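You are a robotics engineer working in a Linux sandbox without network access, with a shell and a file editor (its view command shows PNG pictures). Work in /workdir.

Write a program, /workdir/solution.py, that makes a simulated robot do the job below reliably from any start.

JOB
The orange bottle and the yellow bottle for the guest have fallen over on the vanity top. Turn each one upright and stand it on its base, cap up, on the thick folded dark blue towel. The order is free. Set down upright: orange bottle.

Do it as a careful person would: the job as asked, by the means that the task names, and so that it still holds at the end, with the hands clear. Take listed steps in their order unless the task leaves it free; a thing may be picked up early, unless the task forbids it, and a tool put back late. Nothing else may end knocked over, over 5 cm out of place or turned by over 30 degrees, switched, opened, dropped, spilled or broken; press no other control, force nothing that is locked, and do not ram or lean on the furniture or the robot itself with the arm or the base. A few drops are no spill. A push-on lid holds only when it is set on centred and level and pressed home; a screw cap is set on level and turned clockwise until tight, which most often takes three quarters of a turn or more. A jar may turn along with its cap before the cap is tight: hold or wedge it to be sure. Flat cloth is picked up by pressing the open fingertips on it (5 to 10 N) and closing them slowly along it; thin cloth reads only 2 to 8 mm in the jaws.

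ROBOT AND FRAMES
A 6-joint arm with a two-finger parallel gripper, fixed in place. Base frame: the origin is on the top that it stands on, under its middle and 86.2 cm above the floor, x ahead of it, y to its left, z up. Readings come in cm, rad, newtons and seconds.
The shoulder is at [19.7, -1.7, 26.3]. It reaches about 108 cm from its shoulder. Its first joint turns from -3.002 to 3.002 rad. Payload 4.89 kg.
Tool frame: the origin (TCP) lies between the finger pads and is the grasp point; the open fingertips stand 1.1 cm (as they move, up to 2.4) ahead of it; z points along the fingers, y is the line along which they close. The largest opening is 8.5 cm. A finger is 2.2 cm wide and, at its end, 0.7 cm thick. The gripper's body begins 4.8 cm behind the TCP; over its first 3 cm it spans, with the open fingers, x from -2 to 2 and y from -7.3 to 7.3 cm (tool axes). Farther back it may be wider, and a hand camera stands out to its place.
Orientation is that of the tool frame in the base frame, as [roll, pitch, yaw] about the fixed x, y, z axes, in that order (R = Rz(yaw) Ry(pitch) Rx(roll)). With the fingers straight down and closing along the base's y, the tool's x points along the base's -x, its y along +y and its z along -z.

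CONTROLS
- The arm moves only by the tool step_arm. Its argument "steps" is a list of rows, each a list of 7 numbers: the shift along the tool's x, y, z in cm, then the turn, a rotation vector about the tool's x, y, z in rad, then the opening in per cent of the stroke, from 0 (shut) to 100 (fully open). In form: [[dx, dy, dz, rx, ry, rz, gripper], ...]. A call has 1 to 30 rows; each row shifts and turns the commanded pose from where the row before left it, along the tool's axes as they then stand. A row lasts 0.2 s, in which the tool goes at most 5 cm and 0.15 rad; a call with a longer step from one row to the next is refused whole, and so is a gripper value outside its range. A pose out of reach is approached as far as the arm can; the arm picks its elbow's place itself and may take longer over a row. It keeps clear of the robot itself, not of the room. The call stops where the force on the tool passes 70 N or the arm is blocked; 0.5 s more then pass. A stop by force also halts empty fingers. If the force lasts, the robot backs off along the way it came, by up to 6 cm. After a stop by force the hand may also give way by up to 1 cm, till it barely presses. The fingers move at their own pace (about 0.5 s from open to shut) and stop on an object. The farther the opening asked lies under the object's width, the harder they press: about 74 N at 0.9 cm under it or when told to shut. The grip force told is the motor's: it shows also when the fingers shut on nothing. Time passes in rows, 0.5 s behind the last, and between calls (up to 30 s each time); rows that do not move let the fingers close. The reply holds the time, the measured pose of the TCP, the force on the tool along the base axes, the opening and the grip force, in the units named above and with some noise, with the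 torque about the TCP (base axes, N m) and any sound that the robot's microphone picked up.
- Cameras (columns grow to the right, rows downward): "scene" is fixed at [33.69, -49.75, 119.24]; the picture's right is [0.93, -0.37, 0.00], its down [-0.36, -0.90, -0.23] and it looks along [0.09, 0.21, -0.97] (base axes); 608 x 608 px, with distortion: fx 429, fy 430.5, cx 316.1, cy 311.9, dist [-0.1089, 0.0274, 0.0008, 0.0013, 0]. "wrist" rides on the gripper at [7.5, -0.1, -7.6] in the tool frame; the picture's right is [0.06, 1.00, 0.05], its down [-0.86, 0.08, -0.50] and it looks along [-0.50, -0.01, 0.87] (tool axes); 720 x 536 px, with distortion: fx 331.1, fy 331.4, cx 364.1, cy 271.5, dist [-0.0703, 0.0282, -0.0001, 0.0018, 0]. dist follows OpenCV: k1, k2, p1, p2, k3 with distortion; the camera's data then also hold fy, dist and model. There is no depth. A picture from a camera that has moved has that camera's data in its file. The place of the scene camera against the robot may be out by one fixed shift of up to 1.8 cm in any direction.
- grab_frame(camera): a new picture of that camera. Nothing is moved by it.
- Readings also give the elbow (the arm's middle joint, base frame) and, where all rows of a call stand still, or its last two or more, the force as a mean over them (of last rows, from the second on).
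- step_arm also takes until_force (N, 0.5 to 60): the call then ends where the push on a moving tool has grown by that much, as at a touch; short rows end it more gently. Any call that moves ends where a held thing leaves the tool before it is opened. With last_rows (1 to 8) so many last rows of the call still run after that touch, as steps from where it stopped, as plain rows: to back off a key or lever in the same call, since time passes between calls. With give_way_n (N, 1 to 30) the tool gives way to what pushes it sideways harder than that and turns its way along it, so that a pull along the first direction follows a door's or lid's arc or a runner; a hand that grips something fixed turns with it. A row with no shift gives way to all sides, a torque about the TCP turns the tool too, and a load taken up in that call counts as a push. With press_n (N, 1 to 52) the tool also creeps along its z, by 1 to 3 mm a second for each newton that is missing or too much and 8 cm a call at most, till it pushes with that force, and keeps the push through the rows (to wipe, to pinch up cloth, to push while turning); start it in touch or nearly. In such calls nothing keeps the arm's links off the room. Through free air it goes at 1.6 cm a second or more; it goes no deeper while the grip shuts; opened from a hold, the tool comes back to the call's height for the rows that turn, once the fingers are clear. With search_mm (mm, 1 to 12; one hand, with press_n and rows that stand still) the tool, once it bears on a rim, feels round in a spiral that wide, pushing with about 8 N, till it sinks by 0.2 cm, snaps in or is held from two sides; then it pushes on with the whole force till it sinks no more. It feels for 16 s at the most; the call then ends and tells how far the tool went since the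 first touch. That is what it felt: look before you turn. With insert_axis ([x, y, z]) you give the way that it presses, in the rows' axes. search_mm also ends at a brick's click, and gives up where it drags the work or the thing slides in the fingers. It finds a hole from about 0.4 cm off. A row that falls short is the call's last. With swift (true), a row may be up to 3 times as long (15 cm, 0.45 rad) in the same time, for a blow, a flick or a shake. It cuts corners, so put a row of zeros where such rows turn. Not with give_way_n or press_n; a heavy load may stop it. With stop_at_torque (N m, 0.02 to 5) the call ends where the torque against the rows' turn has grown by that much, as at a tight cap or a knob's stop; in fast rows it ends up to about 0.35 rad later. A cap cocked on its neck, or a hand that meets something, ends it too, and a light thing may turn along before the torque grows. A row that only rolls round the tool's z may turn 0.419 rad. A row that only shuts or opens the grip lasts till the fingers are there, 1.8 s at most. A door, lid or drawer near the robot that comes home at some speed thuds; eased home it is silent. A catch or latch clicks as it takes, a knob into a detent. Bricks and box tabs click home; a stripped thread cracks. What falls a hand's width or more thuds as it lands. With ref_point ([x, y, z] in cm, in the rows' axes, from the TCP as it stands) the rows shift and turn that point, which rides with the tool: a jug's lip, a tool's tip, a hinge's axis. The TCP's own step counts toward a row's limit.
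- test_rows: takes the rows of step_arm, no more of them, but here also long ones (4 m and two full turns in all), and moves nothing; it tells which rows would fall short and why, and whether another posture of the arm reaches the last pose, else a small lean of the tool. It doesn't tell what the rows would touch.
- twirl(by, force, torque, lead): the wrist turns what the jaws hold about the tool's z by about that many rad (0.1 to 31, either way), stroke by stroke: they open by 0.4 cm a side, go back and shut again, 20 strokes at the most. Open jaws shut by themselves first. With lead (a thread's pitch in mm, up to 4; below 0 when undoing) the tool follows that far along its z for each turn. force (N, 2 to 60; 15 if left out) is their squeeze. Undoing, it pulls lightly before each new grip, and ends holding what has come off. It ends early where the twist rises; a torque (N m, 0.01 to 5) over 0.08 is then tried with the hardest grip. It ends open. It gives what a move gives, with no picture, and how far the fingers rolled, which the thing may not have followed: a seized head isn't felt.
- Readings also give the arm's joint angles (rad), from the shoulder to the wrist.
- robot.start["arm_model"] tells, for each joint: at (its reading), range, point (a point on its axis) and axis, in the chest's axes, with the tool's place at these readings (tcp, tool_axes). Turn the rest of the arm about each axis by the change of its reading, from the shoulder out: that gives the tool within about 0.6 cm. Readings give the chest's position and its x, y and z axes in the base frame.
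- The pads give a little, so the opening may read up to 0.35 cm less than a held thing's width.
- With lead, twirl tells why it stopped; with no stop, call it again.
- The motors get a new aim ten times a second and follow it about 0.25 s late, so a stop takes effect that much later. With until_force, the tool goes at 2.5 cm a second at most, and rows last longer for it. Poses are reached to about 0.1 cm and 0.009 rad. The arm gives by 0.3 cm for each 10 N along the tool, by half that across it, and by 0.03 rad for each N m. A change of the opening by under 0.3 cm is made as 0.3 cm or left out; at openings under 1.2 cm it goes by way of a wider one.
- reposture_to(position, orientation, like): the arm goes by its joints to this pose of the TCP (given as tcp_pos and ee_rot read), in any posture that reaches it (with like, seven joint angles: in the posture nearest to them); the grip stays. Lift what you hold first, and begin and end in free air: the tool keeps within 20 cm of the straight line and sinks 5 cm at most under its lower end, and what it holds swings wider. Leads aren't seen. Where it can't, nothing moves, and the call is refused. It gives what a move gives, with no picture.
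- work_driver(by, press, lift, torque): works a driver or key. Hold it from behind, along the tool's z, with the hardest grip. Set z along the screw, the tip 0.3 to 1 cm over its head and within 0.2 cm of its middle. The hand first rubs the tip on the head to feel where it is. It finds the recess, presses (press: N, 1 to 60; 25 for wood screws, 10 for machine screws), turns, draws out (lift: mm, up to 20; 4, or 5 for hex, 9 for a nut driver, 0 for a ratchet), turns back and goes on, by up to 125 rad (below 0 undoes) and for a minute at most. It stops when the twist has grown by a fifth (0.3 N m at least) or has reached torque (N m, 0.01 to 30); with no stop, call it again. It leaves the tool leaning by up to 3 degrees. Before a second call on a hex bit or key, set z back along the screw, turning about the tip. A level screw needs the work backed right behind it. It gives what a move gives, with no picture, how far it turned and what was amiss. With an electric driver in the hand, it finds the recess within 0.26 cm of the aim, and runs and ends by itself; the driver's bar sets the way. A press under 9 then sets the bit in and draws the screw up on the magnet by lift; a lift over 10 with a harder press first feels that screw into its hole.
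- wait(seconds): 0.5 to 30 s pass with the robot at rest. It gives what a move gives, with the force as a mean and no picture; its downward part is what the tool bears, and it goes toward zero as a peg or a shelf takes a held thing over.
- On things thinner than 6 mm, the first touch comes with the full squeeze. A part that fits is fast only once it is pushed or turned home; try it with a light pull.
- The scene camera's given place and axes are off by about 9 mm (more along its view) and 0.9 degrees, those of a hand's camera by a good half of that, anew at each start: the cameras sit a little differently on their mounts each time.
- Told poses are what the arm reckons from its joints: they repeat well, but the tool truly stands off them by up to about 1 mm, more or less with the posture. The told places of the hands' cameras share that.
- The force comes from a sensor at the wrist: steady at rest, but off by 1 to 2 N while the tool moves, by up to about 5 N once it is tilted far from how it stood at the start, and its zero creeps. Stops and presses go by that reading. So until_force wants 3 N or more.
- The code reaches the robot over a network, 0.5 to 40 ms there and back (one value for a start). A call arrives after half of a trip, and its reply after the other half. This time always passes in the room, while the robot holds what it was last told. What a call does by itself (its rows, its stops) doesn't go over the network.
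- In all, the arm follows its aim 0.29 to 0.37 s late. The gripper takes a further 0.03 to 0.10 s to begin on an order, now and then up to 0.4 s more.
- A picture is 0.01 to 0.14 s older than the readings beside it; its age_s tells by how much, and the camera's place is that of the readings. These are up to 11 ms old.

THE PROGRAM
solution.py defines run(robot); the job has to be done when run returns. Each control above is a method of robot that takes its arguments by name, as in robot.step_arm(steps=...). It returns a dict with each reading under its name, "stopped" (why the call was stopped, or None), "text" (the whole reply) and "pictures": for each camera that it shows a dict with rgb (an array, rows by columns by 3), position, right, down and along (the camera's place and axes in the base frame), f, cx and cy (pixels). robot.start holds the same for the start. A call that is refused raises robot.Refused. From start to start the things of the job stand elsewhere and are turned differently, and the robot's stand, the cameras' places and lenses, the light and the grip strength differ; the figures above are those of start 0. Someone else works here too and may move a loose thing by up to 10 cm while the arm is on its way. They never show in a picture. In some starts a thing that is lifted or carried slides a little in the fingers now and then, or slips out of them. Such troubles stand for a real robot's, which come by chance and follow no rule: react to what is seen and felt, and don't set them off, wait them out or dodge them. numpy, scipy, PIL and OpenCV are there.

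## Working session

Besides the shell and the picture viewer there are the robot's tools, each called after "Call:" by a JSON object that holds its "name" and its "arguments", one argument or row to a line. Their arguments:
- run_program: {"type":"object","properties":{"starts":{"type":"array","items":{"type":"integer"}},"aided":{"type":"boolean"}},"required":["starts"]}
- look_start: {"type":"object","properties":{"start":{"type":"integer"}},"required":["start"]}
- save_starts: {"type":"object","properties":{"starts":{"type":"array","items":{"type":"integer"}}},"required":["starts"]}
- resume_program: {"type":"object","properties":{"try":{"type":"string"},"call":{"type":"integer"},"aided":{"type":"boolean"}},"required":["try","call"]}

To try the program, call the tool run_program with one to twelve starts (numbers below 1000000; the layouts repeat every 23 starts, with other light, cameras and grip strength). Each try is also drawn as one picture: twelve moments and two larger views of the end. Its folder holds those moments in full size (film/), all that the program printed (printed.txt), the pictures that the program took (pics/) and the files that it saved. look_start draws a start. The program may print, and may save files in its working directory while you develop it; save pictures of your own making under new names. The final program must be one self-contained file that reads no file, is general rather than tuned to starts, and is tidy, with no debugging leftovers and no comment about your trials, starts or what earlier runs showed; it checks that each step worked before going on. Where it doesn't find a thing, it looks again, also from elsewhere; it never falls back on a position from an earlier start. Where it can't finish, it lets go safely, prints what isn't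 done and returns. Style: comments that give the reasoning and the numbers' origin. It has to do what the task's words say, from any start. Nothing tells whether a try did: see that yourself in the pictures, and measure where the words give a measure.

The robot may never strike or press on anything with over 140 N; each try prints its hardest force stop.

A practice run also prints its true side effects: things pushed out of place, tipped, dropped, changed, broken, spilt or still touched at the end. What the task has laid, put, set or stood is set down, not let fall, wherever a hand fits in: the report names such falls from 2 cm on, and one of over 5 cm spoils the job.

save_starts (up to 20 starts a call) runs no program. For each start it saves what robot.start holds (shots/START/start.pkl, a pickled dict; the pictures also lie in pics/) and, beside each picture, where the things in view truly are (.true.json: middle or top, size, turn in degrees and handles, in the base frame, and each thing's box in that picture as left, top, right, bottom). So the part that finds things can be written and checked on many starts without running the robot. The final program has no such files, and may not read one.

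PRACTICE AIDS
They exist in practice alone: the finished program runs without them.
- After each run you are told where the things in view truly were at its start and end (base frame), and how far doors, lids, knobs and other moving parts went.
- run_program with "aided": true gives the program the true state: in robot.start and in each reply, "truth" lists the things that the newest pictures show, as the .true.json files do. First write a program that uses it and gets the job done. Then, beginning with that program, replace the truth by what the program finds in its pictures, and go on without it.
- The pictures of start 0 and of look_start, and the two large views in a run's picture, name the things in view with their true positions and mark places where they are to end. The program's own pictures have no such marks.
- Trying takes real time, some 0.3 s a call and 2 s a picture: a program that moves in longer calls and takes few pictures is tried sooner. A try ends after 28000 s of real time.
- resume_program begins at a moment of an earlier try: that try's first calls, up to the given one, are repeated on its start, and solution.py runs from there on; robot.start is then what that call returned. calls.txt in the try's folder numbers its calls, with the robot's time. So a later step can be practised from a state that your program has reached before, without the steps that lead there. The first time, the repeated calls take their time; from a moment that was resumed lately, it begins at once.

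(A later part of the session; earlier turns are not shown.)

```bash
cd /workdir && cat src/c_bottle.py
```

```text
# ----------------------------------------------------------------- bottles

class Shape:
    """A flattened bottle of unit length (foot to the flip lid's seam): z is its axis, x its wide side.

    profile: rows of height, half width, half thickness and squareness of the
    section (2 is an ellipse). labels: for the +y and the -y face, the lower
    and upper end of the white label and the part of the width that it covers.
    """

    def __init__(self, colour, usual_length, profile, labels, coloured_up_to):
        self.colour, self.usual_length = colour, usual_length
        profile = np.array(profile)
        self.section = PchipInterpolator(profile[:, 0], profile[:, 1:])
        self.top = profile[-1, 0]
        heights = np.unique(np.concatenate([profile[:, 0], np.arange(0.05, self.top, 0.025)]).round(3))
        angles = np.linspace(0, 2 * np.pi, 48, endpoint=False)
        self.rings = np.array([self.surface(h, angles) for h in heights])
        self.normals = np.array([self.normal(h, angles) for h in heights])
        # The rims are listed twice, the second time with the normal of the end face.
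        self.rings = np.concatenate([self.rings[:1], self.rings, self.rings[-1:]])
        self.normals = np.concatenate([0 * self.normals[:1] - UP, self.normals, 0 * self.normals[:1] + UP])
        x, y, z = np.moveaxis(self.rings, 2, 0)
        self.coloured = z <= coloured_up_to
        borders = []
        for face, (low, high, part) in zip((1, -1), labels):
            self.coloured &= ~((y * face > 0) & (z > low) & (z < high) & (np.abs(x) < part * x.max(1, keepdims=True)))
            edge = np.arccos(part ** (self.section(0.3)[2] / 2))
            borders += [(h, face * a, face * way, 0) for h in np.arange(low + 0.03, high - 0.02, 0.04)
                        for a, way in ((edge, 1), (np.pi - edge, -1))]
            borders += [(high, face * a, 0, -1) for a in np.linspace(edge + 0.2, np.pi - edge - 0.2, 9)]
        if coloured_up_to < self.top:
            borders += [(coloured_up_to, a, 0, 0.1) for a in angles[::2]]
        # Points where label or cap begin: place, surface normal, and the way out of the colour.
        self.borders = np.array([(self.surface(h, a), self.normal(h, a),
                                  unit(self.surface(h + 0.01 * dh, a + 0.01 * da) - self.surface(h, a)))
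                                 for h, a, da, dh in borders])
        self.coarse_skin, self.fine_skin = self.skin(13, 12), self.skin(42, 48)

    def skin(self, rows, columns):
        """The coloured patches of the surface: their places, and normals as long as their areas."""
        angles = np.linspace(0, 2 * np.pi, columns, endpoint=False)
        corners = np.array([self.surface(h, angles) for h in np.linspace(0, self.top, rows + 1)])
        corners = np.concatenate([corners[:1] * UP, corners, corners[-1:] * UP])
        beside = np.roll(corners, -1, 1)
        places = (corners[:-1] + corners[1:] + beside[:-1] + beside[1:]).reshape(-1, 3) / 4
        areas = np.cross(beside[1:] - corners[:-1], corners[1:] - beside[:-1]).reshape(-1, 3) / 2
        coloured = self.coloured.ravel()[cKDTree(self.rings.reshape(-1, 3)).query(places)[1]]
        return places[coloured], areas[coloured]

    def surface(self, height, angle):
        a, b, squareness = self.section(height)
        c, s = np.cos(angle), np.sin(angle)
        return np.stack([a * np.sign(c) * np.abs(c) ** (2 / squareness),
                         b * np.sign(s) * np.abs(s) ** (2 / squareness), height + 0 * c], axis=-1)

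    def normal(self, height, angle):
        around = self.surface(height, angle + 0.05) - self.surface(height, angle - 0.05)
        along = self.surface(min(height + 0.004, self.top), angle) - self.surface(max(height - 0.004, 0), angle)
        return unit(np.cross(around, along))


# Proportions measured from calibrated pictures of the two bottles. Their size is fitted anew each time.
ORANGE = Shape("orange", 18.0,
               [(0.0, 0.180, 0.107, 2.55), (0.02, 0.188, 0.112, 2.55), (0.15, 0.192, 0.115, 2.55),
                (0.38, 0.177, 0.109, 2.55), (0.62, 0.193, 0.116, 2.55), (0.70, 0.185, 0.109, 2.55),
                (0.80, 0.140, 0.094, 2.35), (0.90, 0.096, 0.096, 2.0), (0.915, 0.099, 0.097, 2.0),
                (0.92, 0.110, 0.110, 2.0), (1.05, 0.110, 0.110, 2.0)],
               labels=[(0.27, 0.60, 0.93), (0.11, 0.535, 0.91)], coloured_up_to=0.912)
YELLOW = Shape("yellow", 20.0,
               [(0.0, 0.184, 0.102, 2.5), (0.02, 0.190, 0.109, 2.5), (0.38, 0.195, 0.112, 2.5),
                (0.68, 0.192, 0.110, 2.5), (0.75, 0.181, 0.101, 2.5), (0.82, 0.135, 0.090, 2.3),
                (0.90, 0.090, 0.092, 2.0), (0.915, 0.098, 0.098, 2.0),
                (0.92, 0.099, 0.099, 2.0), (1.044, 0.099, 0.099, 2.0)],
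               labels=[(0.09, 0.63, 0.91), (0.11, 0.575, 0.85)], coloured_up_to=1.1)

MASK_SHRINK = 0.4  # pixels by which a colour mask falls short of the true edge
LOOSE = [3, 3, 3, 0.4, 0.4, 0.4, 0.1]  # how far off a rough guess may be; see Bottle.fitted
FINE = (0.7, 0.5, 0.4, 0.3, 0.3)  # how far from the outline a good guess looks for edges, round by round
GOOD_MATCH = 0.6  # the bottles reach 0.75 and more, other things of their colour stay under 0.5


class Bottle:
    """A shape at a pose (origin in the middle of its foot), with a length."""

    def __init__(self, shape, pose, length):
        self.shape, self.pose, self.length = shape, pose, length

    @property
    def axis(self):
        return self.pose.R[:, 2]

    @property
    def lean(self):
        return np.arccos(np.clip(self.axis[2], -1, 1))

    @property
    def middle(self):
        return self.on_axis(0.5)

    def on_axis(self, height):
        return self.pose.p + self.axis * height * self.length

    def at(self, pose):
        return Bottle(self.shape, pose, self.length)

    def points(self):
        return self.pose.apply(self.shape.rings * self.length)

    def balls(self):
        """Balls (x, y, z, radius) that fill the bottle, in its own frame."""
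        body = [(x, 0, h, 0.115) for x in (-0.08, 0.08) for h in np.linspace(0.08, 0.7, 6)]
        return np.array(body + [(0, 0, h, 0.115) for h in (0.83, 0.96)]) * self.length

    def gap_to(self, other):
        """How far foot or cap are from those of another pose of this bottle."""
        return max(np.linalg.norm(self.on_axis(h) - other.on_axis(h)) for h in (0, 1))

    def outline(self, view):
        """Points where the colour should end in a view, with the outward direction in the picture."""
        shape, points = self.shape, self.points()
        normals = shape.normals @ self.pose.R.T
        facing = (normals * unit(view.pose.p - points)).sum(2)
        places, ways = [], []
        for along in (0, 1):  # the contour runs where the surface turns away from the camera
            ahead = [np.roll(a, -1, along) for a in (facing, points, normals, shape.coloured)]
            crossed = (facing * ahead[0] < 0) & shape.coloured & ahead[3]
            crossed[-1] = False
            part = (facing[crossed] / (facing[crossed] - ahead[0][crossed]))[:, None]
            places.append(points[crossed] * (1 - part) + ahead[1][crossed] * part)
            ways.append(normals[crossed] * (1 - part) + ahead[2][crossed] * part)
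        contour = sum(map(len, places))
        border = self.pose.apply(shape.borders[:, 0] * self.length)
        shown = ((shape.borders[:, 1] @ self.pose.R.T) * unit(view.pose.p - border)).sum(1) > 0
        places = np.concatenate(places + [border[shown]])
        ways = np.concatenate(ways + [shape.borders[shown, 2] @ self.pose.R.T])
        uv, depth = view.project(places)
        outward = unit(view.project(places + 0.01 * ways)[0] - uv)
        body = np.zeros(view.clear.shape, np.uint8)
        ring_uv, ring_depth = view.project(points)
        for k in np.nonzero(np.minimum(ring_depth[1:].min(1), ring_depth[:-1].min(1)) > 0.5)[0]:
            cv2.fillConvexPoly(body, cv2.convexHull(ring_uv[k:k + 2].reshape(-1, 2).round().astype(np.int32)), 1)
        hidden = (view.sample(body, uv + 2.5 * outward) > 0.5) & (np.arange(len(uv)) < contour)
        # A strip of colour under 5 pixels wide, as beside a label, is lost in the blur.
        apart = uv[None] - uv[:, None]
        inward, sideways = -(apart * outward[:, None]).sum(2), (apart * outward[:, None, ::-1]) @ [1, -1]
        spacing = 0.03 * self.length * view.K[0, 0] / np.maximum(depth, 1)[:, None]
        thin = ((outward @ outward.T < -0.5) & (np.abs(inward) < 5) & (np.abs(sideways) < spacing)).any(1)
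        keep = view.shows(uv + 3 * outward, depth) & view.shows(uv - 3 * outward, depth) & ~hidden & ~thin
        return places[keep], uv[keep], depth[keep], outward[keep]

    def misses(self, view, reach):
        """The outline, and how many pixels outward of it the colour really ends (NaN: not within reach cm)."""
        places, uv, depth, outward = self.outline(view)
        span = np.clip(reach * view.K[0, 0] / depth, 2.0, 90.0)
        steps = np.linspace(-1, 1, 31) * span[:, None]
        along = uv[:, None] + steps[..., None] * outward[:, None]
        colour = view.sample(view.colour(self.shape.colour), along) - 0.5
        ends = (colour[:, :-1] > 0) & (colour[:, 1:] <= 0) & view.shows(along[:, 1:], depth[:, None])
        k = np.where(ends, np.abs(steps[:, :-1] + steps[:, 1:]), np.inf).argmin(1)
        rows = np.arange(len(k))
        inside, outside = colour[rows, k], colour[rows, k + 1]
        miss = steps[rows, k] + inside / np.maximum(inside - outside, 1e-6) * span / 15 + MASK_SHRINK
        return places, uv, depth, outward, np.where(ends.any(1), miss, np.nan)

    def match(self, views):
        """The part of the outline that these views confirm to within 2.5 mm."""
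        found = [hit for view in views for hit in np.isfinite(self.misses(view, 0.25)[-1])]
        return sum(found) / (len(found) + 5)

    def overlap(self, views):
        return overlaps(self.shape.colour, self.shape.fine_skin,
                        self.middle[None], self.pose.R[None], np.array([self.length]), views)[0]

    def fitted(self, views, spread, axes=np.eye(3), reaches=(2.5, 2.0, 1.5, 1.0, 0.7, 0.5, 0.4, 0.3, 0.3)):
        """The pose and length near these that best fit the outline to the views.

        spread tells how far off they may be: shift and turn along the given
        axes, then the length's relative error.
        """
        trust = np.zeros((7, 7))
        trust[:3, :3] = trust[3:6, 3:6] = axes.T
        trust[6, 6] = 1
        trust /= np.array(spread)[:, None]
        bottle = self
        for reach in reaches:
            drift = np.concatenate([bottle.middle - self.middle, turn_vector(bottle.pose.R @ self.pose.R.T),
                                    [np.log(bottle.length / self.length)]])
            rows, values = [trust], [-trust @ drift]
            for view in views:
                places, uv, depth, outward, miss = bottle.misses(view, reach)
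                # A point's shift along this direction is what moves the outline outward.
                flat = view.local_rays(uv)[:, :2]
                across = np.column_stack([outward, -(outward * flat).sum(1)]) @ view.pose.R.T
                pixel = depth / view.K[0, 0]
                error = 2 * np.hypot(0.7 * pixel, 0.04)  # doubled, as neighbours err alike
                weight = 1 / error / np.sqrt(1 + (miss * pixel / np.maximum(0.3 * reach, pixel)) ** 2)
                arm = places - bottle.middle
                found = np.isfinite(miss)
                rows.append((np.column_stack([across, np.cross(arm, across), (arm * across).sum(1)])
                             * weight[:, None])[found])
                values.append((miss * pixel * weight)[found])
            step = np.linalg.lstsq(np.concatenate(rows), np.concatenate(values), rcond=None)[0]
            R, length = turn(step[3:6]) @ bottle.pose.R, bottle.length * np.exp(np.clip(step[6], -0.2, 0.2))
            bottle = Bottle(self.shape, Pose(bottle.middle + step[:3] - 0.5 * length * R[:, 2], R), length)
        return bottle



def overlaps(colour, skin, middles, axes, lengths, views):
    """For many guessed bottles: how much of their colour the views confirm, less what they deny (cm2 a view)."""
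    places, areas = skin
    points = middles[:, None] + (places - 0.5 * UP) @ axes.transpose(0, 2, 1) * lengths[:, None, None]
    areas = areas @ axes.transpose(0, 2, 1) * lengths[:, None, None] ** 2
    total = np.zeros(len(middles))
    for view in views:
        uv, _ = view.project(points)
        vote = view.sample((2 * view.colour(colour).astype(np.int8) - 1) * view.clear, uv)
        total += (vote * np.maximum((areas * unit(view.pose.p - points)).sum(2), 0)).sum(1)
    return total / len(views)


def colour_clumps(colour, views, grid):
    """The largest clumps of grid points that have this colour in most of the views showing them."""
    shown, coloured = np.zeros(grid.shape[:3]), np.zeros(grid.shape[:3])
    for view in views:
        uv, depth = view.project(grid)
        shows = view.shows(uv, depth)
        shown += shows
        coloured += shows * view.sample(cv2.dilate(view.colour(colour), np.ones((5, 5), np.uint8)), uv)
    clumps, count = ndimage.label((coloured > 1.5) & (coloured > 0.7 * shown), np.ones((3, 3, 3)))
    weights = ndimage.sum(coloured ** 2, clumps, np.arange(1, count + 1))
    return [grid[clumps == k + 1] for k in np.argsort(-weights)[:5]]


def nearest_views(views, place, count):
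    seeing = [view for view in views if view.shows(*view.project(place[None]))[0]]
    return sorted(seeing, key=lambda view: np.linalg.norm(view.pose.p - place))[:count]


def guess_bottle(shape, clump, views):
    """A rough pose for a bottle at a clump of colour: many random poses, the best of which are varied ever less."""
    random, count = np.random.default_rng(0), 4000
    tilts = random.choice([0, np.pi / 2, np.pi / 2], count) + random.normal(0, 0.25, count)  # standing or lying
    angles = np.column_stack([random.uniform(0, 2 * np.pi, count), tilts, random.uniform(0, 2 * np.pi, count)])
    axes = Rotation.from_euler("ZYZ", angles).as_matrix()
    lengths = shape.usual_length * random.uniform(0.87, 1.13, count)
    middles = random.choice(clump, count) + axes[:, :, 2] * (random.uniform(-0.4, 0.5, count) * lengths)[:, None]
    for spread in (1.2, 1.0, 0.8, 0.6, 0.4, 0.3):
        best = np.repeat(np.argsort(-overlaps(shape.colour, shape.coarse_skin, middles, axes, lengths, views))[:40], 20)
        noise = random.normal(0, spread, (len(best), 7))
        noise[::20] = 0
        middles = middles[best] + noise[:, :3] * [0.7, 0.7, 1.2]
        axes = axes[best] @ Rotation.from_rotvec(noise[:, 3:6] * [0.12, 0.12, 0.4]).as_matrix()
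        lengths = np.clip(lengths[best] + 0.6 * noise[:, 6], 0.8 * shape.usual_length, 1.2 * shape.usual_length)
    scores = overlaps(shape.colour, shape.coarse_skin, middles, axes, lengths, views)
    k = scores.argmax()
    return middles[k], axes[k], lengths[k], scores[k]


def find_bottle(shape, views, grid):
    """The bottle of this shape that the views show among the grid's points, or None."""
    found = []
    for clump in colour_clumps(shape.colour, views, grid):
        if any(np.linalg.norm(clump.mean(0) - bottle.middle) < 0.5 * bottle.length for _, bottle in found):
            continue
        near = nearest_views(views, clump.mean(0), 4)
        if len(near) < 2:
            continue
        middle, axes, length, overlap = guess_bottle(shape, clump, near)
        if overlap < 12:
            continue
        # A bottle looks much the same end for end or rolled over, so each of these is fitted too.
        fits = []
        for flip, roll in itertools.product((0, np.pi), np.arange(6) * np.pi / 3):
            R = axes @ turn([flip, 0, 0]) @ turn([0, 0, roll])
            fits.append(Bottle(shape, Pose(middle - 0.5 * length * R[:, 2], R), length))
        for keep, reaches in ((4, (2.0, 1.5, 1.0, 0.7)), (1, (1.5, 1.0, 1.0) + FINE)):
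            fits = [fit.fitted(near, LOOSE, reaches=reaches) for fit in fits]
            fits = sorted(fits, key=lambda fit: -fit.overlap(near) * fit.match(near))[:keep]
        best = fits[0]
        match, overlap = best.match(near), best.overlap(near)
        if 0.78 < best.length / shape.usual_length < 1.22 and match > GOOD_MATCH and overlap > 12:
            found.append((match * overlap, best))
    return max(found, key=lambda entry: entry[0])[1] if found else None
```

```bash
cd /workdir && cat src/d_room.py src/e_plan.py
```

```text
# -------------------------------------------------------------------- room

def find_vanity(scene):
    """The vanity's frame (origin on the front edge, y toward the mirror) and the side to which its top runs on.

    The front edge is a long straight step in brightness that has the robot just
    behind it, white top on that side, and plain darker floor on the other.
    """
    grey = np.log(np.maximum(scene.balanced().min(2), 0.1))
    slopes = [cv2.Sobel(cv2.blur(grey, (3, 3)), cv2.CV_32F, 1 - k, k, scale=1 / 8) for k in (0, 1)]
    white = ((grey > -0.45) & scene.clear).view(np.uint8)
    plain = ((cv2.dilate(np.hypot(*slopes), np.ones((15, 15))) < 0.06) & (grey < -0.2) & scene.clear).view(np.uint8)
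    offsets = np.arange(-35, 0, 0.25)
    lines = grid_of(np.arange(20, 115, 1.5), offsets, [0])[:, :, 0]  # nearer than 20, the robot hides the edge
    strip = grid_of(np.arange(30, 105, 3), np.arange(2, 35, 3), [0]).reshape(-1, 3)
    best = -1, None, None
    for angle, side in itertools.product(np.arange(0, 360, 0.5) * DEG, (1, -1)):
        frame = Pose(level(HUB), turn(UP * angle))
        uv, _ = scene.project(frame.apply(lines * [side, 1, 1]))
        along = side * unit(uv[-1] - uv[0])
        gx, gy = (scene.sample(slope, uv) for slope in slopes)
        rise, askew = gx * along[:, 1] - gy * along[:, 0], np.abs(gx * along[:, 0] + gy * along[:, 1])
        hits = ndimage.minimum_filter1d(np.clip(rise - 6 * askew, 0, 0.02), 2, axis=0).sum(0)
        frame = frame.shifted(frame.R[:, 1] * offsets[hits.argmax()])
        behind, before = (scene.project(frame.apply(strip * [side, way, 1]))[0] for way in (1, -1))
        floor = (scene.sample(plain, before).sum() + 5) / (scene.sample(scene.clear.view(np.uint8), before).sum() + 10)
        score = hits.max() * scene.sample(white, behind).mean() * (0.3 + floor)
        if score > best[0]:
            best = score, frame, side
    return best[1:]


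class Towel:
    """The folded towel: pose (origin in the middle of its top, x along it), half sizes and its blue's saturation."""

    THICKNESS = 5.5  # as measured by touch; a bottle sinks in by about half of that

    def __init__(self, pose, half, blue):
        self.pose, self.half, self.blue = pose, np.asarray(half), blue

    def inside(self, points):
        """How far these points are inside the towel's rim, seen from above."""
        return (self.half - np.abs(self.pose.inverse().apply(points)[..., :2])).min(-1)


def find_towel(views, cells):
    """The towel among these 0.5 cm cells at half its height, or None: the only broad patch of deep blue.

    The brush is narrow, and the face cloth is paler and cut up by white stripes.
    """
    blue, weight = np.zeros(cells.shape[:2]), np.full(cells.shape[:2], 1e-30)
    for view in views:
        uv, depth = view.project(cells)
        steep = view.shows(uv, depth) * unit(view.pose.p - cells)[..., 2] ** 20  # views from right above count most
        blue += steep * view.sample(view.blueness(), uv)
        weight += steep
    blue = (blue / weight).astype(np.float32)
    broad = cv2.erode(cv2.blur(blue, (5, 5)), cv2.getStructuringElement(cv2.MORPH_ELLIPSE, (15, 15)), borderValue=0)
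    core = np.unravel_index(broad.argmax(), broad.shape)
    if broad[core] < 0.4:
        return None
    patches, _ = ndimage.label(ndimage.binary_opening(blue > 0.8 * broad[core], np.ones((7, 7))))
    towel = cells[patches == patches[core]]
    middle, size, angle = cv2.minAreaRect(towel[:, :2].astype(np.float32))
    if size[0] < size[1]:
        size, angle = size[::-1], angle + 90
    if not (17 < size[0] < 31 and 12 < size[1] < 22):  # it measures about 24 by 17
        return None
    top = Pose([*middle, towel[0, 2] + Towel.THICKNESS / 2], turn(UP * angle * DEG))
    return Towel(top, np.array(size) / 2, broad[core])


def hand_balls(camera, width):
    """Balls (x, y, z, radius) that fill the hand and its camera, in the tool frame; the fingers come first."""
    inner, tip = width / 2, finger_tip(width)
    balls = [(x, sign * (inner + 0.45), tip - back, 0.5)
             for x in (-0.6, 0.6) for sign in (1, -1) for back in (0.45, 2.2)]
    balls += [(0, sign * (inner + 1.3), tip - 4.8, 1.4) for sign in (1, -1)]
    balls += [(0, y * (4.3 + width / 8.5), -6.6, 2.1) for y in (-1, -0.5, 0, 0.5, 1)]
    balls += [(0, 0, z, 4.0) for z in (-10.3, -14.0)]
    balls += [(-4.4, y, z, 1.5) for y in (-0.8, 0.8) for z in (-9.6, -11.6)]  # the cable box
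    body = camera.backed(2.2).p
    return np.array(balls + [(*body, 2.2), (5.2, 0, body[2] - 0.5, 1.8)])


FINGER_BALLS = 10


def placed(poses, balls):
    """Balls given in a frame, as they stand at each of these poses of that frame."""
    centres = poses.apply(balls[:, :3])
    return np.concatenate([centres, np.broadcast_to(balls[:, 3:], centres[..., :1].shape)], axis=-1)


def arm_balls(q):
    """Balls that fill the arm at rows of joint angles: shoulder and upper arm, elbow and forearm, wrist."""
    side, elbow, cuff, wrist, R = skeleton(q)
    knuckle = cuff + WRIST_SIDE * side

    def chain(a, b, count, radius):
        centres = np.linspace(a, b, count, axis=1)
        return np.concatenate([centres, np.full_like(centres[..., :1], radius)], axis=2)

    upper = [chain(HUB + 0 * side, HUB + 14.5 * side, 3, 6.3), chain(HUB + 13.8 * side, elbow + 13.8 * side, 8, 5.3)]
    fore = [chain(elbow + 14.5 * side, elbow + 2 * side, 3, 6.3), chain(elbow, cuff, 9, 4.0)]
    hand = [chain(cuff - side, knuckle, 4, 4.4), chain(knuckle - 0.25 * (wrist - knuckle), wrist, 4, 4.4),
            chain(wrist - 2.5 * R[:, :, 2], wrist + 7 * R[:, :, 2], 3, 4.4)]
    return [np.concatenate(part, axis=1) for part in (upper, fore, hand)]


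def ball_gaps(a, b):
    """For each row, the smallest gap between two sets of balls."""
    square = (a[..., :3] ** 2).sum(-1)[..., None] + (b[..., :3] ** 2).sum(-1)[..., None, :]
    square = square - 2 * a[..., :3] @ np.swapaxes(b[..., :3], -1, -2)
    return (np.sqrt(np.maximum(square, 0)) - a[..., 3, None] - b[..., None, :, 3]).min((-1, -2))


def box_gaps(balls, low, high):
    """For each row, the smallest gap between a set of balls and a box."""
    beyond = np.maximum(np.subtract(low, balls[..., :3]), balls[..., :3] - high)
    return (np.linalg.norm(np.maximum(beyond, 0), axis=-1) + np.minimum(beyond.max(-1), 0) - balls[..., 3]).min(-1)


def tightness(gap, wanted):
    """0 with the wanted gap, 1 at a touch, and steeply more for an overlap."""
    return np.maximum(1 - gap / wanted, 0) ** 2 + 8 * np.maximum(-gap, 0)


class Room:
    """What is known of the vanity and the things on it."""

    MIRROR = 55.0  # the mirror cabinet begins no nearer than this behind the front edge
    # The robot's own stand, as boxes: the plate, the pole on it, and the arm's foot.
    STAND = [((-12.5, -21.3, 0), (15.3, 14, 10)), ((-11, -20, 0), (-5.4, -14.4, 150)), ((0, -6, 0), (12, 6, 22))]

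    def __init__(self, scene, camera):
        self.vanity, self.side = find_vanity(scene)
        self.camera = camera
        self.table = 0.0
        self.towel = None
        self.bottles = {}
        self.field = None

    def at(self, points):
        """Places given as: along the top away from the robot, behind the front edge, above the base."""
        return self.vanity.apply(np.asarray(points, float) * [self.side, 1, 1])

    def local(self, points):
        return self.vanity.inverse().apply(points) * [self.side, 1, 1]

    def map(self, points):
        """Take the surface points that are neither towel nor bottle for the tops of things to keep clear of."""
        points = points[points[:, 2] > self.table + 2]
        if self.towel:
            points = points[(self.towel.inside(points) < -2) | (points[:, 2] > self.towel.pose.p[2] + 2.5)]
        for bottle in self.bottles.values():
            balls = placed(bottle.pose, bottle.balls())
            points = points[(cdist(points, balls[:, :3]) - balls[:, 3]).min(1) > 2.5]
        self.corner, shape = np.array([-20, -10, 0]), (160, 80, 45)
        cells = np.round(self.local(points) - self.corner).astype(int)
        cells = cells[((cells >= 0) & (cells < shape)).all(1)]
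        self.tops = np.full(shape[:2], -1)
        np.maximum.at(self.tops, tuple(cells[:, :2].T), cells[:, 2])
        self.field = ndimage.distance_transform_edt(np.arange(shape[2]) > self.tops[..., None])

    def thing_gaps(self, balls):
        if self.field is None:  # unseen so far: anything may stand there, up to the height of a spray bottle
            return (balls[..., 2] - balls[..., 3]).min(-1) - 28
        cells = np.moveaxis(self.local(balls[..., :3]) - self.corner, -1, 0)
        return (ndimage.map_coordinates(self.field, cells, order=1, cval=20) - balls[..., 3]).min(-1)

    def crowding(self, q, width, bottle=None, hold=None):
        """How tight it is for the arm at rows of joint angles.

        The hand may touch the given bottle. With hold (the tool's pose in the bottle's frame) it carries it.
        """
        tools = poses_at(q)
        upper, fore, wrist = arm_balls(q)
        hand = placed(tools, hand_balls(self.camera, width))
        ends = hand
        if hold is not None:
            ends = np.concatenate([hand, placed(tools @ hold.inverse(), bottle.balls())], axis=1)
        moving = np.concatenate([ends, wrist, fore], axis=1)
        solid = np.concatenate([hand[:, FINGER_BALLS:], wrist], axis=1)
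        local, radii = self.local(moving[..., :3]), moving[..., 3]
        gaps = [(self.thing_gaps(moving), 4.0),
                ((solid[..., 2] - solid[..., 3]).min(1) - self.table, 2.5),
                ((self.MIRROR - local[..., 1] - radii).min(1) + 2, 4.0),
                ((local[..., 0] - radii).min(1) + 22, 4.0),  # a side wall may stand right behind the robot
                (np.min([box_gaps(moving, *box) for box in self.STAND], axis=0), 2.0),
                (ball_gaps(np.concatenate([ends, wrist], axis=1), upper), 3.0),
                (ball_gaps(ends, fore), 1.5)]
        for other in self.bottles.values():
            if bottle is None or other.shape is not bottle.shape:
                whole = np.concatenate([moving, upper], axis=1)
                gaps.append((ball_gaps(whole, placed(other.pose, other.balls())) - 0.5, 3.5))
        cost = sum(tightness(*gap) for gap in gaps)
        if self.towel:  # it is soft, so grazing it is only untidy
            parts = np.concatenate([hand, wrist], axis=1)
            parts = np.concatenate([self.towel.pose.inverse().apply(parts[..., :3]), parts[..., 3:]], axis=2)
            cost += 0.5 * tightness(box_gaps(parts, [*-self.towel.half, -20], [*self.towel.half, 0]) + 1, 2.0)
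        return cost


# ---------------------------------------------------------------- planning

STAND_OFF = 8.0  # the hand comes and goes along its z by this much, which frees the fingers from a bottle
LIFT = 4.0  # a bottle goes straight up by this much before it is carried off
HOVER = 2.0  # and waits this far over the towel
SEAT_DEPTH = 3.5  # how far its foot sinks into the towel when pressed


@dataclass
class Grip:
    cost: float
    take: Pose  # the tool's pose for gripping
    hold: Pose  # the tool's pose in the bottle's frame once the jaws have squared it
    width: float


def roomy(width):
    """The opening at which the fingers pass a bottle of this width freely."""
    return min(OPEN, width + 3.0)


def strain(q):
    """A cost for joints near the end of their range, which would leave no room for corrections."""
    spare = np.minimum(q - JOINT_LOW, JOINT_HIGH - q)
    return (np.maximum(1 - spare / 0.3, 0) ** 2).sum(1)


def pose_costs(room, stages, bottle=None):
    """For alternatives that each pass through these stages (poses, opening, hold): their cost, infinite if out of reach."""
    joints = [joints_for(poses) for poses, _, _ in stages]
    sound = np.all([np.abs(q - joints[0]).max(1) < 1.0 for q in joints], axis=0)
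    costs = np.full(len(sound), np.inf)
    if sound.any():
        costs[sound] = np.max([room.crowding(q[sound], width, bottle, hold) + strain(q[sound])
                               for q, (_, width, hold) in zip(joints, stages)], axis=0)
    return costs


def watch_pose(room, eye, target, twist=0.0):
    """A tool pose from which the hand camera sees the target, as near to this eye and twist as it can be."""
    out = unit(level(eye - HUB))
    easy = level(HUB) + 50 * out + 55 * UP
    poses, costs = [], []
    for pull, more in itertools.product(np.linspace(0, 1, 15), (0, 0.4, -0.4, 0.8, -0.8)):
        place = eye + pull * (easy - eye)
        R = turn(turn_between(-UP, unit(target - place))) @ axes_from(-UP, turn(UP * (twist + more)) @ np.cross(UP, out))
        poses.append(Pose(place, R @ turn([-8 * DEG, 0, 0])))  # aimed low, as the fingers hide the picture's foot
        costs.append(2 * pull + 0.5 * abs(more))
    tools = Pose.join(poses) @ room.camera.inverse()
    return tools[np.argmin(costs + pose_costs(room, [(tools, OPEN, None)]))]


def grips_for(room, bottle):
    """The best few ways to grip a bottle by its body, as it lies or stands."""
    lying = bottle.lean > 45 * DEG
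    frame = bottle.pose
    if lying:  # a slight roll is left to the jaws, so that both fingertips stay off the table
        up = frame.R.T @ UP
        roll = (np.arctan2(up[1], up[0]) + 45 * DEG) % (90 * DEG) - 45 * DEG
        frame = frame @ Pose(np.zeros(3), turn(UP * np.clip(roll, -12 * DEG, 12 * DEG)))
    # The hand comes from one of the four sides, tilted toward the cap, at a height on the
    # bottle, stopping a little short of its axis, with the camera toward the cap or the foot.
    face, tilt, height, short, camera = grid_of(range(4), np.arange(0, 56, 5) * DEG, (0.4, 0.5, 0.6, 0.68, 0.74),
                                                (0.3, 0.7, 1.1, 1.5), (1, -1)).reshape(-1, 5).T
    toward, cos, sin = heading(face * 90 * DEG), np.cos(tilt)[:, None], np.sin(tilt)[:, None]
    z, x = -cos * toward - sin * UP, camera[:, None] * (cos * UP - sin * toward)
    holds = Pose(np.outer(height * bottle.length, UP) + short[:, None] * toward, np.stack([x, np.cross(z, x), z], -1))
    broad = face % 2 == 1
    widths = 2 * bottle.length * np.where(broad, *bottle.shape.section(height).T[:2])
    palm = ball_gaps(placed(holds, hand_balls(room.camera, OPEN)[FINGER_BALLS:]), bottle.balls())
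    costs = tightness(palm, 1.0) + 0.2 * short ** 2 + 2 * np.maximum(widths - 7.0, 0)
    # A lying bottle is taken near its centre of mass, a standing one above it and by its flat faces.
    costs += 6 * (height - 0.42) ** 2 + 3 * broad * (height - 0.4) if lying else 3 * (height - 0.66) ** 2 + broad
    usable = np.nonzero((palm > 0.2) & (widths < OPEN - 0.4))[0]

    # Where the wrist cannot meet the bottle squarely, the hand comes askew and the jaws turn the bottle.
    k, skew = (a.ravel() for a in np.meshgrid(usable, np.array([0, 6, -6, 12, -12, 24, -24, 36, -36]) * DEG))
    square = frame @ holds[k]
    takes = Pose(square.p, turn(np.outer(skew, UP)) @ square.R)
    costs = costs[k] + (np.abs(skew) / (14 * DEG if lying else 22 * DEG)) ** 1.5
    tips = (takes.p + finger_tip(widths[k])[:, None] * takes.R[:, :, 2])[:, 2]
    tips -= 1.1 * np.abs(takes.R[:, 2, 0]) + (widths[k] / 2 + 0.7) * np.abs(takes.R[:, 2, 1])
    costs += tightness(tips - room.table, 0.7)
    sound = (costs < 6) & (takes.R[:, 2, 2] < (-0.5 if lying else 0.1))
    k, takes, costs = k[sound], takes[sound], costs[sound]
    if not len(k):
        return []
    costs += pose_costs(room, [(poses, OPEN, None) for poses in
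                               (takes, takes.backed(STAND_OFF), takes.shifted(LIFT * UP))], bottle)
    grips = {}
    for i in np.argsort(costs)[:np.isfinite(costs).sum()]:
        kind = face[k[i]], tilt[k[i]], camera[k[i]], lying and height[k[i]] > 0.55
        if kind not in grips and len(grips) < 10:
            grips[kind] = Grip(costs[i], takes[i], holds[k[i]], widths[k[i]])
    return list(grips.values())


def towel_spots(room):
    """Places for a bottle's foot on the towel, and a cost that grows toward its sloping rim."""
    flat = grid_of(np.arange(-7.5, 8, 1.5), np.arange(-4, 5, 2), [0]).reshape(-1, 3)
    spots = room.towel.pose.apply(flat)
    inside = room.towel.inside(spots)
    costs = 3 * tightness(inside - 3.0, 4.0) + 0.03 * flat[:, 1] ** 2 + tightness(room.local(spots)[:, 1] - 3, 3.0)
    return spots[inside > 3.5], costs[inside > 3.5]


def stands_for(room, bottle, hold, width, spots):
    """For each spot, the best pose of the held bottle upright on the towel's top, and its cost."""
    yaws = turn(np.outer(np.arange(0, 360, 12) * DEG, UP))
    stands = Pose.join([Pose(spots[:, None], yaws)])
    seated = (stands @ hold).shifted(-SEAT_DEPTH * UP)
    costs = pose_costs(room, [(seated, roomy(width), hold),
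                              (seated.shifted((SEAT_DEPTH + HOVER) * UP), width, hold),
                              (seated.backed(STAND_OFF).shifted(2 * UP), roomy(width), None)], bottle)
    best = costs.reshape(len(spots), -1).argmin(1) + np.arange(len(spots)) * len(yaws)
    return stands[best], costs[best]


def choices_for(room, bottle, grips, spots, spot_costs):
    """(cost, grip, standing pose) for each grip and spot that can be reached, the best first."""
    choices = []
    for grip in grips:
        stands, costs = stands_for(room, bottle, grip.hold, grip.width, spots)
        choices += [(grip.cost + costs[k] + spot_costs[k], grip, stands[k]) for k in np.nonzero(np.isfinite(costs))[0]]
    return sorted(choices, key=lambda choice: choice[0])


def plans_for(room, bottle, grips, later=None):
    """As choices_for over the whole towel, but leaving room for a bottle that comes later."""
    spots, spot_costs = towel_spots(room)
    choices = choices_for(room, bottle, grips, spots, spot_costs)
    later_grips = grips_for(room, later)[:5] if later else []
    if not later_grips:
        return choices
    later_choices = choices_for(room, later, later_grips, spots, spot_costs)
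    if not later_choices:
        return choices
    later_costs = np.array([cost for cost, _, _ in later_choices])
    later_spots = np.array([stand.p for _, _, stand in later_choices])

    def pair_cost(choice):
        return choice[0] + (later_costs + tightness(np.linalg.norm(later_spots - choice[2].p, axis=1) - 7, 4.5)).min()

    # The likeliest few are worked through with this bottle standing in the other's way.
    per_spot = {}
    for choice in sorted(choices, key=pair_cost):
        per_spot.setdefault(tuple(choice[2].p), choice)
    plans = []
    for cost, grip, stand in list(per_spot.values())[:8]:
        then = copy.copy(room)
        then.bottles = {**room.bottles, bottle.shape: bottle.at(stand.shifted(-SEAT_DEPTH * UP))}
        apart = np.linalg.norm(spots - stand.p, axis=1)
        rest = spot_costs + tightness(apart - 7, 4.5)
        free = np.argsort(rest)[:10]
        after = choices_for(then, later, later_grips, spots[free], rest[free])
        plans.append((cost + (after[0][0] if after else 20), grip, stand))
    return sorted(plans, key=lambda plan: plan[0]) + sorted(choices, key=pair_cost)


def line(start, goal, ease=np.linspace(0, 1, 21)[:, None]):
    return Pose(start.p + ease * (goal.p - start.p), start.R @ turn(ease * turn_vector(start.R.T @ goal.R)))


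def route(room, start, goal, width, bottle=None, hold=None):
    """The best of several arched paths between two tool poses and how much tighter it gets than at its ends.

    The tool goes straight and turns either way round, or goes as the joints take it.
    """
    t = np.linspace(0, 1, 81)[:, None]
    ease = 3 * t ** 2 - 2 * t ** 3
    ends = joints_for(Pose.join([start, goal]))
    if np.isnan(ends).any():
        return None, np.inf
    pointer = UP if hold is None else hold.R.T @ UP  # what is tipped no more than needed: the bottle, or the tool
    swing = turn_between(start.R @ pointer, goal.R @ pointer)
    twist = turn_vector(start.R.T @ turn(-swing) @ goal.R) @ pointer
    ways = [Pose(start.p + ease * (goal.p - start.p), turn(ease * swing) @ start.R @ turn(ease * angle * pointer))
            for angle in (twist, twist - np.copysign(2 * np.pi, twist))]
    ways.append(poses_at(ends[0] + ease * (ends[1] - ends[0])))
    best = np.inf, None, np.inf
    for way, arch, aside in itertools.product(ways, (0, 7, 14, 22, 32, 44), (0, 16, -16)):
        path = way.shifted(3 * t * (1 - t) * arch * UP + 3 * ease * (1 - ease) * aside * room.vanity.R[:, 1])
        q = joints_for(path)
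        steps = np.abs(np.diff(q, axis=0)).max(1)
        cost = 0.006 * (arch + abs(aside)) + 0.05 * steps.sum()
        if not (steps.max() < 0.25 and cost < best[0]):
            continue
        crowding = room.crowding(q, width, bottle, hold)
        cost += crowding.max() + 2 * crowding.mean() + 0.3 * strain(q).max()
        if hold is not None:  # should the bottle slip, it is to land on the top, not on the floor
            cost += 0.05 * np.maximum(10 - room.local(path.p)[:, 1], 0).mean()
        if cost < best[0]:
            best = cost, path, crowding.max() - crowding[[0, -1]].max()
    return best[1:]
```

```bash
cd /workdir && cat src/f_arm.py src/g_job.py dev/hook.py
```

```text
# --------------------------------------------------------------------- arm

class Trouble(Exception):
    """A step did not work out; the job goes on from a new look."""


def rows_along(poses, opening):
    """The rows of step_arm that lead from each of these poses to the next."""
    steps = poses[:-1].inverse() @ poses[1:]
    return np.column_stack([steps.p, turn_vector(steps.R), np.full(len(steps), opening)]).tolist()


def paced(path, pace):
    """Poses along a path, at most pace cm (and a like turn of tool and joints) apart, closer at both ends."""
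    steps = path[:-1].inverse() @ path[1:]
    turns = turn_vector(steps.R)
    joints = np.nan_to_num(np.abs(np.diff(joints_for(path), axis=0)).max(1))
    sizes = np.max([np.linalg.norm(steps.p, axis=1), 34 * np.linalg.norm(turns, axis=1), 25 * joints], axis=0)
    gone = np.concatenate([[0], np.cumsum(sizes + 1e-9)]) / pace
    rows = np.ones(int(np.ceil(gone[-1])))
    if pace > 1:
        rows = np.concatenate([[0.3, 0.65], rows[1:], [0.65, 0.3]])
    at = np.interp(np.concatenate([[0], np.cumsum(rows)]) / rows.sum() * gone[-1], gone, np.arange(len(gone)))
    k = np.minimum(at.astype(int), len(steps) - 1)
    part = (at - k)[:, None]
    return path[k] @ Pose(part * steps.p[k], turn(part * turns[k]))


class Arm:
    """The robot's controls, in poses and centimetres."""

    def __init__(self, robot):
        self.robot = robot
        self.reading = robot.start
        self.opening = 100.0  # per cent, as last asked
        self.seat = Pose(np.zeros(3), np.eye(3))
        self.told_camera = self.pose.inverse() @ self.look().told

    @property
    def pose(self):
        return Pose(self.reading["tcp_pos"], Rotation.from_euler("xyz", self.reading["ee_rot"]).as_matrix())

    @property
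    def width(self):
        return self.reading["gripper_width"]

    def look(self):
        view = View(self.robot.grab_frame(camera="wrist")["pictures"]["wrist"], self.pose, self.width)
        view.pose = view.told @ self.seat
        return view

    def overview(self):
        return View(self.robot.grab_frame(camera="scene")["pictures"]["scene"])

    def rest(self, seconds=0.5):
        """Stand still; gives the mean upward force on the tool."""
        self.reading = self.robot.wait(seconds=seconds)
        return self.reading["mean force"][2]

    def grip(self, width):
        self.opening = float(np.clip(100 * width / OPEN, 0, 100))
        self.reading = self.robot.step_arm(steps=[[0, 0, 0, 0, 0, 0, self.opening]] * 3)

    def can_follow(self, poses):
        """Whether the robot itself expects to reach these poses, one after the other."""
        poses = poses[np.unique(np.linspace(0, len(poses) - 1, 28).round().astype(int))]
        try:
            reply = self.robot.test_rows(steps=rows_along(Pose.join([self.pose, poses]), self.opening))
        except self.robot.Refused:
            return False
        return "row" not in str(reply.get("would fall short"))

    def follow(self, path, pace, **guard):
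        """Go along a path at pace cm a row; gives why the robot stopped, if it did."""
        rows = rows_along(paced(path, pace), self.opening)
        for k in range(0, len(rows), 30):
            self.reading = self.robot.step_arm(steps=rows[k:k + 30], **guard)
            if self.reading["stopped"]:
                return self.reading["stopped"]
        return None

    def go(self, path, pace, **guard):
        """As follow, where the hand has to arrive."""
        stopped = self.follow(path, pace, **guard)
        distance, angle = self.pose.off(path[-1])
        if stopped or distance > 1.0 or angle > 4 * DEG:
            raise Trouble(f"the hand ended {distance:.1f} cm short of its goal ({stopped or 'not stopped'})")


# --------------------------------------------------------------------- job

SHAPES = (ORANGE, YELLOW)  # the lying one first, while no tall bottle stands where it is turned
PRESS = 20.0  # packs the soft towel into a level seat; a bottle that is only set on it may topple
STRAIGHT = 5 * DEG  # a bottle that leans more than this is seated again
UPRIGHT = 9 * DEG  # and one that leans more than this does not count as standing


class Job:
    def __init__(self, robot):
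        self.arm = Arm(robot)
        self.room = Room(self.arm.overview(), self.arm.told_camera)
        self.sights = {}  # for each shape, the views in which it was last found
        self.held = None  # the shape in the jaws
        self.calibrated = False

    # Moving and looking

    def travel(self, goal, bottle=None, hold=None):
        path, tighter = route(self.room, self.arm.pose, goal, self.arm.width, bottle, hold)
        if tighter > 6:
            raise Trouble("there is no clear way for the hand")
        self.arm.go(path, 4.5 if hold is None else 3.0)
        self.arm.rest()

    def watch(self, eye, target, twist=0.0):
        self.travel(watch_pose(self.room, eye, target, twist))
        return self.arm.look()

    def survey(self, offset=0.0):
        """Look over the whole top within reach, and map it."""
        room, arm = self.room, self.arm
        # The camera zigzags, so that no straight edge runs along all of its steps, and the hand twists.
        zigzag = (0, -7, 7, 0, -7, 7, 0, -7, 7, -1)
        twists = (0.8, 0.5, 0.1, -0.3, -0.6, -0.6, -0.3, 0.1, 0.3, 0.0)
        stops = [([26 + 58 * part, 12 + 12 * part + aside + offset, 52], [14 + 84 * part, 24 + 8 * part, 10 * part], twist)
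                 for part, aside, twist in zip(np.linspace(0, 1, len(zigzag)), zigzag, twists)]
        views = [self.watch(room.at(eye), room.at(target), twist) for eye, target, twist in reversed(stops)]
        if not self.calibrated:
            arm.seat, self.calibrated = calibrate(views), True
            room.camera = arm.told_camera @ arm.seat
            for view in views:
                view.pose = view.told @ arm.seat
        points = surface_points(views)
        low = points[np.abs(points[:, 2]) < 2.5, 2]
        if len(low):
            room.table = np.percentile(low, 25)  # the rest are on the face cloth and the cords
        self.study(views, (-8, 122), (-6, room.MIRROR))
        room.map(points)

    def look_round(self, place):
        """Look at what is near a place, from three sides."""
        target = level(place) + UP * max(place[2], 8)
        first = np.arctan2(*(self.arm.pose.p - place)[1::-1])
        views = [self.watch(target + 15 * heading(first + k * 120 * DEG) + 36 * UP, target) for k in range(3)]
        x, y, _ = self.room.local(place)
        self.study(views, (x - 24, x + 24), (max(y - 24, -6), min(y + 24, self.room.MIRROR)))

    def study(self, views, along, across):
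        """Find towel and bottles in this part of the top; what was there and is not found is forgotten."""
        room = self.room

        def cells(step, heights):
            return room.at(grid_of(np.arange(*along, step), np.arange(*across, step), room.table + np.array(heights)))

        def covered(place, margin):
            x, y, _ = room.local(place)
            return along[0] + margin < x < along[1] - margin and across[0] < y < across[1] - margin

        if room.towel is None or covered(room.towel.pose.p, 14):
            room.towel = find_towel(views, cells(0.5, [Towel.THICKNESS / 2])[:, :, 0])
        for shape in SHAPES:
            if shape not in room.bottles or covered(room.bottles[shape].middle, 0):
                room.bottles.pop(shape, None)
                bottle = find_bottle(shape, views, cells(1.5, np.arange(1, 32, 1.5)))
                if bottle:
                    room.bottles[shape], self.sights[shape] = bottle, nearest_views(views, bottle.middle, 4)

    def stands(self, shape):
        """Whether this bottle was last seen upright on the towel."""
        bottle, towel = self.room.bottles.get(shape), self.room.towel
        return bool(bottle and towel and bottle.lean < UPRIGHT and towel.inside(bottle.pose.p) > 2.5
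                    and bottle.pose.p[2] < towel.pose.p[2] + 1)

    # Taking a bottle

    def later(self, shape):
        """The other bottle, if it has yet to come onto the towel."""
        return next((b for other, b in self.room.bottles.items() if other is not shape and not self.stands(other)), None)

    def choose(self, bottle):
        """The best grip and standing pose for which the robot confirms the whole way."""
        room = self.room
        for cost, grip, stand in plans_for(room, bottle, grips_for(room, bottle), self.later(bottle.shape))[:40]:
            there, tighter = route(room, self.arm.pose, grip.take.backed(STAND_OFF), OPEN)
            lifted, over = grip.take.shifted(LIFT * UP), (stand @ grip.hold).shifted(HOVER * UP)
            carry, tighter_held = route(room, lifted, over, grip.width, bottle, grip.hold)
            if max(tighter, tighter_held) < 3:
                seated = over.shifted(-(HOVER + SEAT_DEPTH + 0.5) * UP)
                if self.arm.can_follow(Pose.join([there[10::10], grip.take, carry[::5], seated, seated.backed(STAND_OFF)])):
                    return grip, stand
        raise Trouble(f"no way was found to take the {bottle.shape.colour} bottle to the towel")

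    def confirm(self, bottle):
        """The bottle as a new, close picture shows it; it has to be about where it was."""
        view = self.arm.look()
        seen = bottle.fitted([view], [0.6, 0.6, 0.3, 0.04, 0.04, 0.1, 0.01], reaches=(1.5, 1.0) + FINE)
        if seen.gap_to(bottle) > 1.5 or seen.match([view]) < 0.5:
            raise Trouble(f"the {bottle.shape.colour} bottle is not where it was")
        self.room.bottles[bottle.shape] = seen
        return seen

    def take(self, bottle, grip):
        """Grip the bottle and lift it; gives the bottle's pose in the tool frame."""
        arm = self.arm
        self.travel(grip.take.backed(STAND_OFF))
        seen = self.confirm(bottle)
        change = seen.pose @ bottle.pose.inverse()
        place = change.apply(grip.take.p)
        place[2] = max(place[2], grip.take.p[2] - 0.2)
        take = Pose(place, turn(UP * turn_vector(change.R)) @ grip.take.R)
        arm.go(Pose.join([line(arm.pose, take.backed(STAND_OFF - 1)), line(take.backed(STAND_OFF - 1), take)]),
               0.5, until_force=7)
        self.grip_and_lift(bottle.shape, grip.width, LIFT)

    def grip_and_lift(self, shape, width, lift):
        arm = self.arm
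        arm.grip(0)
        if not width - 1.0 < arm.width < width + 1.5:
            raise Trouble(f"the jaws shut to {arm.width:.1f} cm on a bottle of {width:.1f} cm")
        self.held = shape
        arm.go(line(arm.pose, arm.pose.shifted(lift * UP)), 1.2)
        arm.rest()

    def check_hold(self, bottle, hold):
        """The tool's pose in the held bottle's frame, as the hand camera shows it now."""
        if self.arm.width < 2.5:
            raise Trouble(f"the {bottle.shape.colour} bottle has slipped out of the fingers")
        view, tool = self.arm.look(), self.arm.pose
        expected = bottle.at(tool @ hold.inverse())
        axes = axes_from(expected.axis, tool.R[:, 1])  # x: across the jaws, which allow no play that way
        seen = expected.fitted([view], [0.2, 1, 1, 0.2, 0.05, 0.2, 0.005], axes, reaches=(1.5, 1.0) + FINE)
        return seen.pose.inverse() @ tool

    # Standing it on the towel

    def carry(self, bottle, hold, stand):
        """Bring the held bottle over its place, upright; gives the hold as it is then."""
        for _ in range(4):
            self.travel((stand @ hold).shifted(HOVER * UP), bottle, hold)
            hold = self.check_hold(bottle, hold)
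            now = bottle.at(self.arm.pose @ hold.inverse())
            if now.gap_to(bottle.at(stand.shifted(HOVER * UP))) < 0.5:
                break
        return hold

    def seat(self, bottle, hold):
        """Press the bottle into the towel, then ease off until the towel bears little more than its weight."""
        arm, room = self.arm, self.room
        free = arm.rest()

        def foot():
            return (arm.pose @ hold.inverse()).p[2]

        def shift(by, pace, **guard):
            return arm.follow(line(arm.pose, arm.pose.shifted(by * UP)), pace, **guard)

        if shift(room.towel.pose.p[2] - 1.0 - foot(), 0.5, until_force=8):
            raise Trouble("the bottle met something above the towel")
        shift(room.table + 0.6 - foot(), 0.17, until_force=PRESS)
        push = arm.rest(1.0) - free
        if push < 5:
            raise Trouble("the bottle found nothing to stand on")
        for _ in range(5):
            if push < 7:  # a bottle weighs up to 5 N
                break
            shift(np.clip((push - 4) / 30, 0.15, 0.6), 0.2)
            push = arm.rest() - free

    def let_go(self, bottle, hold):
        """Open the jaws in two stages; gives the bottle as it then stands."""
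        arm = self.arm
        held, width = bottle.at(arm.pose @ hold.inverse()), arm.width
        arm.grip(width + 0.7)
        arm.grip(roomy(width))
        self.held = None
        arm.rest(1.5)
        return held.fitted([arm.look()], [1, 1, 0.3, 0.15, 0.15, 0.1, 0.005], reaches=(1.5, 1.0) + FINE)

    def withdraw(self):
        arm = self.arm
        arm.go(line(arm.pose, arm.pose.backed(STAND_OFF).shifted(1.5 * UP)), 1.2)
        arm.grip(OPEN)

    def stand_up(self, shape):
        bottle = self.room.bottles[shape]
        grip, stand = self.choose(bottle)
        self.take(bottle, grip)
        bottle = self.room.bottles[shape]
        hold = self.check_hold(bottle, grip.hold)
        hold = self.carry(bottle, hold, stand)
        self.seat(bottle, hold)
        self.room.bottles[shape] = self.let_go(bottle, hold)
        self.withdraw()

    def do(self):
        self.survey()
        for shape in SHAPES:
            self.stand_up(shape)
        self.look_round(self.room.towel.pose.p)


def run(robot):
    Job(robot).do()


# ======================= DEV HOOK =======================
import pickle, time, traceback, functools
_LOG=open('log.txt','w'); _T={}; _N=[0]; _S={'t':0,'calls':0}
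np.set_printoptions(precision=2,suppress=True,linewidth=200)
def log(*a):
    _LOG.write('%6.1f '%_S['t']+' '.join('%.2f'%x if isinstance(x,(float,np.floating)) else str(x) for x in a)+'\n');_LOG.flush()
def _true(shape):
    name='shower gel bottle' if shape.colour=='orange' else 'junior shampoo bottle'
    if name not in _T or name+' flip lid' not in _T: return None
    b=_T[name];l=_T[name+' flip lid'];c=np.array(b['centre']);z=unit(np.array(l['centre'])-c)
    if b['_n']!=l['_n']: return None
    return Bottle(shape,Pose(c-z*b['size'][2]/2,axes_from(z,np.array(l['axis']))),b['size'][2])
def _bd(b):
    if b is None: return 'None'
    s='%s mid%s ax%s lean %.1f L %.1f'%(b.shape.colour,b.middle,b.axis,b.lean/DEG,b.length);t=_true(b.shape)
    if t: s+=' | err%s ax%s truelean %.1f L %.1f'%(b.middle-t.middle,(b.axis-t.axis)/DEG,t.lean/DEG,t.length)
    else:
        t=_T.get('shower gel bottle' if b.shape.colour=='orange' else 'junior shampoo bottle')
        if t: s+=' | err%s truetilt %s'%(b.middle-t['centre'],t.get('tilt'))
    return s
def _hd(hold,b): return 'tilt%.1f h%.3f s%.2f cam%+.0f'%(np.degrees(np.arcsin(-hold.R[2,2])),hold.p[2]/b.length,-hold.p[:2]@unit(hold.R[:2,2]),np.sign(hold.R[2,0]))
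class _Robot:
    def __init__(s,r): s.r=r;s.start=r.start;s.Refused=r.Refused;s.last=r.start
    def __getattr__(s,name):
        def f(**kw):
            r=getattr(s.r,name)(**kw);_S['calls']+=1
            if 't' in r: _S['t']=r['t']
            if 'tcp_pos' in r: s.last=r
            if name=='grab_frame':
                for t in r.get('truth') or []: _T[t['name']]=dict(t,_n=_N[0])
                pickle.dump(dict(r,reading={k:v for k,v in s.last.items() if k not in('pictures','truth')}),open('snap%03d.pkl'%_N[0],'wb'));log('    snap',_N[0],kw['camera']);_N[0]+=1
            elif name=='test_rows': log('    test',r.get('would fall short'),'|',r['text'][:60])
            else: log('    #%d'%_S['calls'],name,len(kw.get('steps',[])),{k:v for k,v in kw.items() if k!='steps'} or '',r['tcp_pos'],'F',r.get('mean force',r['ft_force']),'w',r['gripper_width'],r['finger_force'],'q',np.array(r['joint angles'])[[0,1,3,4,5,6]],r['stopped'] or '',*[(k,r[k]) for k in r if 'sound' in k or 'hear' in k])
            return r
        return f
def _wrap(cls,name,after):
    f=getattr(cls,name)
    def g(self,*a,**k):
        t0=time.process_time()
        try: r=f(self,*a,**k)
        except Exception as e:
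            log('!!',name,repr(e));raise
        log(name,'(%.1fs)'%(time.process_time()-t0),*after(self,r,*a));return r
    setattr(cls,name,g)
def _state(j):
    r=j.room;tw=r.towel
    pickle.dump(dict(seat=(j.arm.seat.p,j.arm.seat.R),vanity=(r.vanity.p,r.vanity.R),side=r.side,camera=(r.camera.p,r.camera.R),table=r.table,towel=tw and (tw.pose.p,tw.pose.R,tw.half,tw.blue),bottles=[(b.pose.p,b.pose.R,b.length) if b else None for b in map(r.bottles.get,SHAPES)],P=_S.get('P')),open('room%03d.pkl'%_N[0],'wb'))
    return ['table',r.table,'towel',tw and (tw.pose.p,2*tw.half),_T.get('folded hand towel',{}).get('centre'),*['\n         '+_bd(r.bottles.get(s)) for s in SHAPES]]
_wrap(Room,'map',lambda s,r,P:_S.update(P=P) or [])
_wrap(Job,'survey',lambda j,r,*a:_state(j));_wrap(Job,'look_round',lambda j,r,*a:_state(j))
_wrap(Job,'choose',lambda j,r,b,*a:['cost',r[0].cost,_hd(r[0].hold,b),'w',r[0].width,'uv',j.room.towel.pose.inverse().apply(r[1].p)[:2],'yaw',np.degrees(np.arctan2(*(j.room.towel.pose.R.T@r[1].R[:,0])[1::-1]))])
_wrap(Job,'confirm',lambda j,r,*a:[_bd(r)])
_wrap(Job,'check_hold',lambda j,r,b,h:[_hd(h,b),'->',_hd(r,b),_bd(b.at(j.arm.pose@r.inverse()))])
_wrap(Job,'let_go',lambda j,r,*a:[_bd(r)])
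_run=run
def run(robot):
    try: _run(_Robot(robot))
    except Exception: log(traceback.format_exc());print(traceback.format_exc()[-300:])
```

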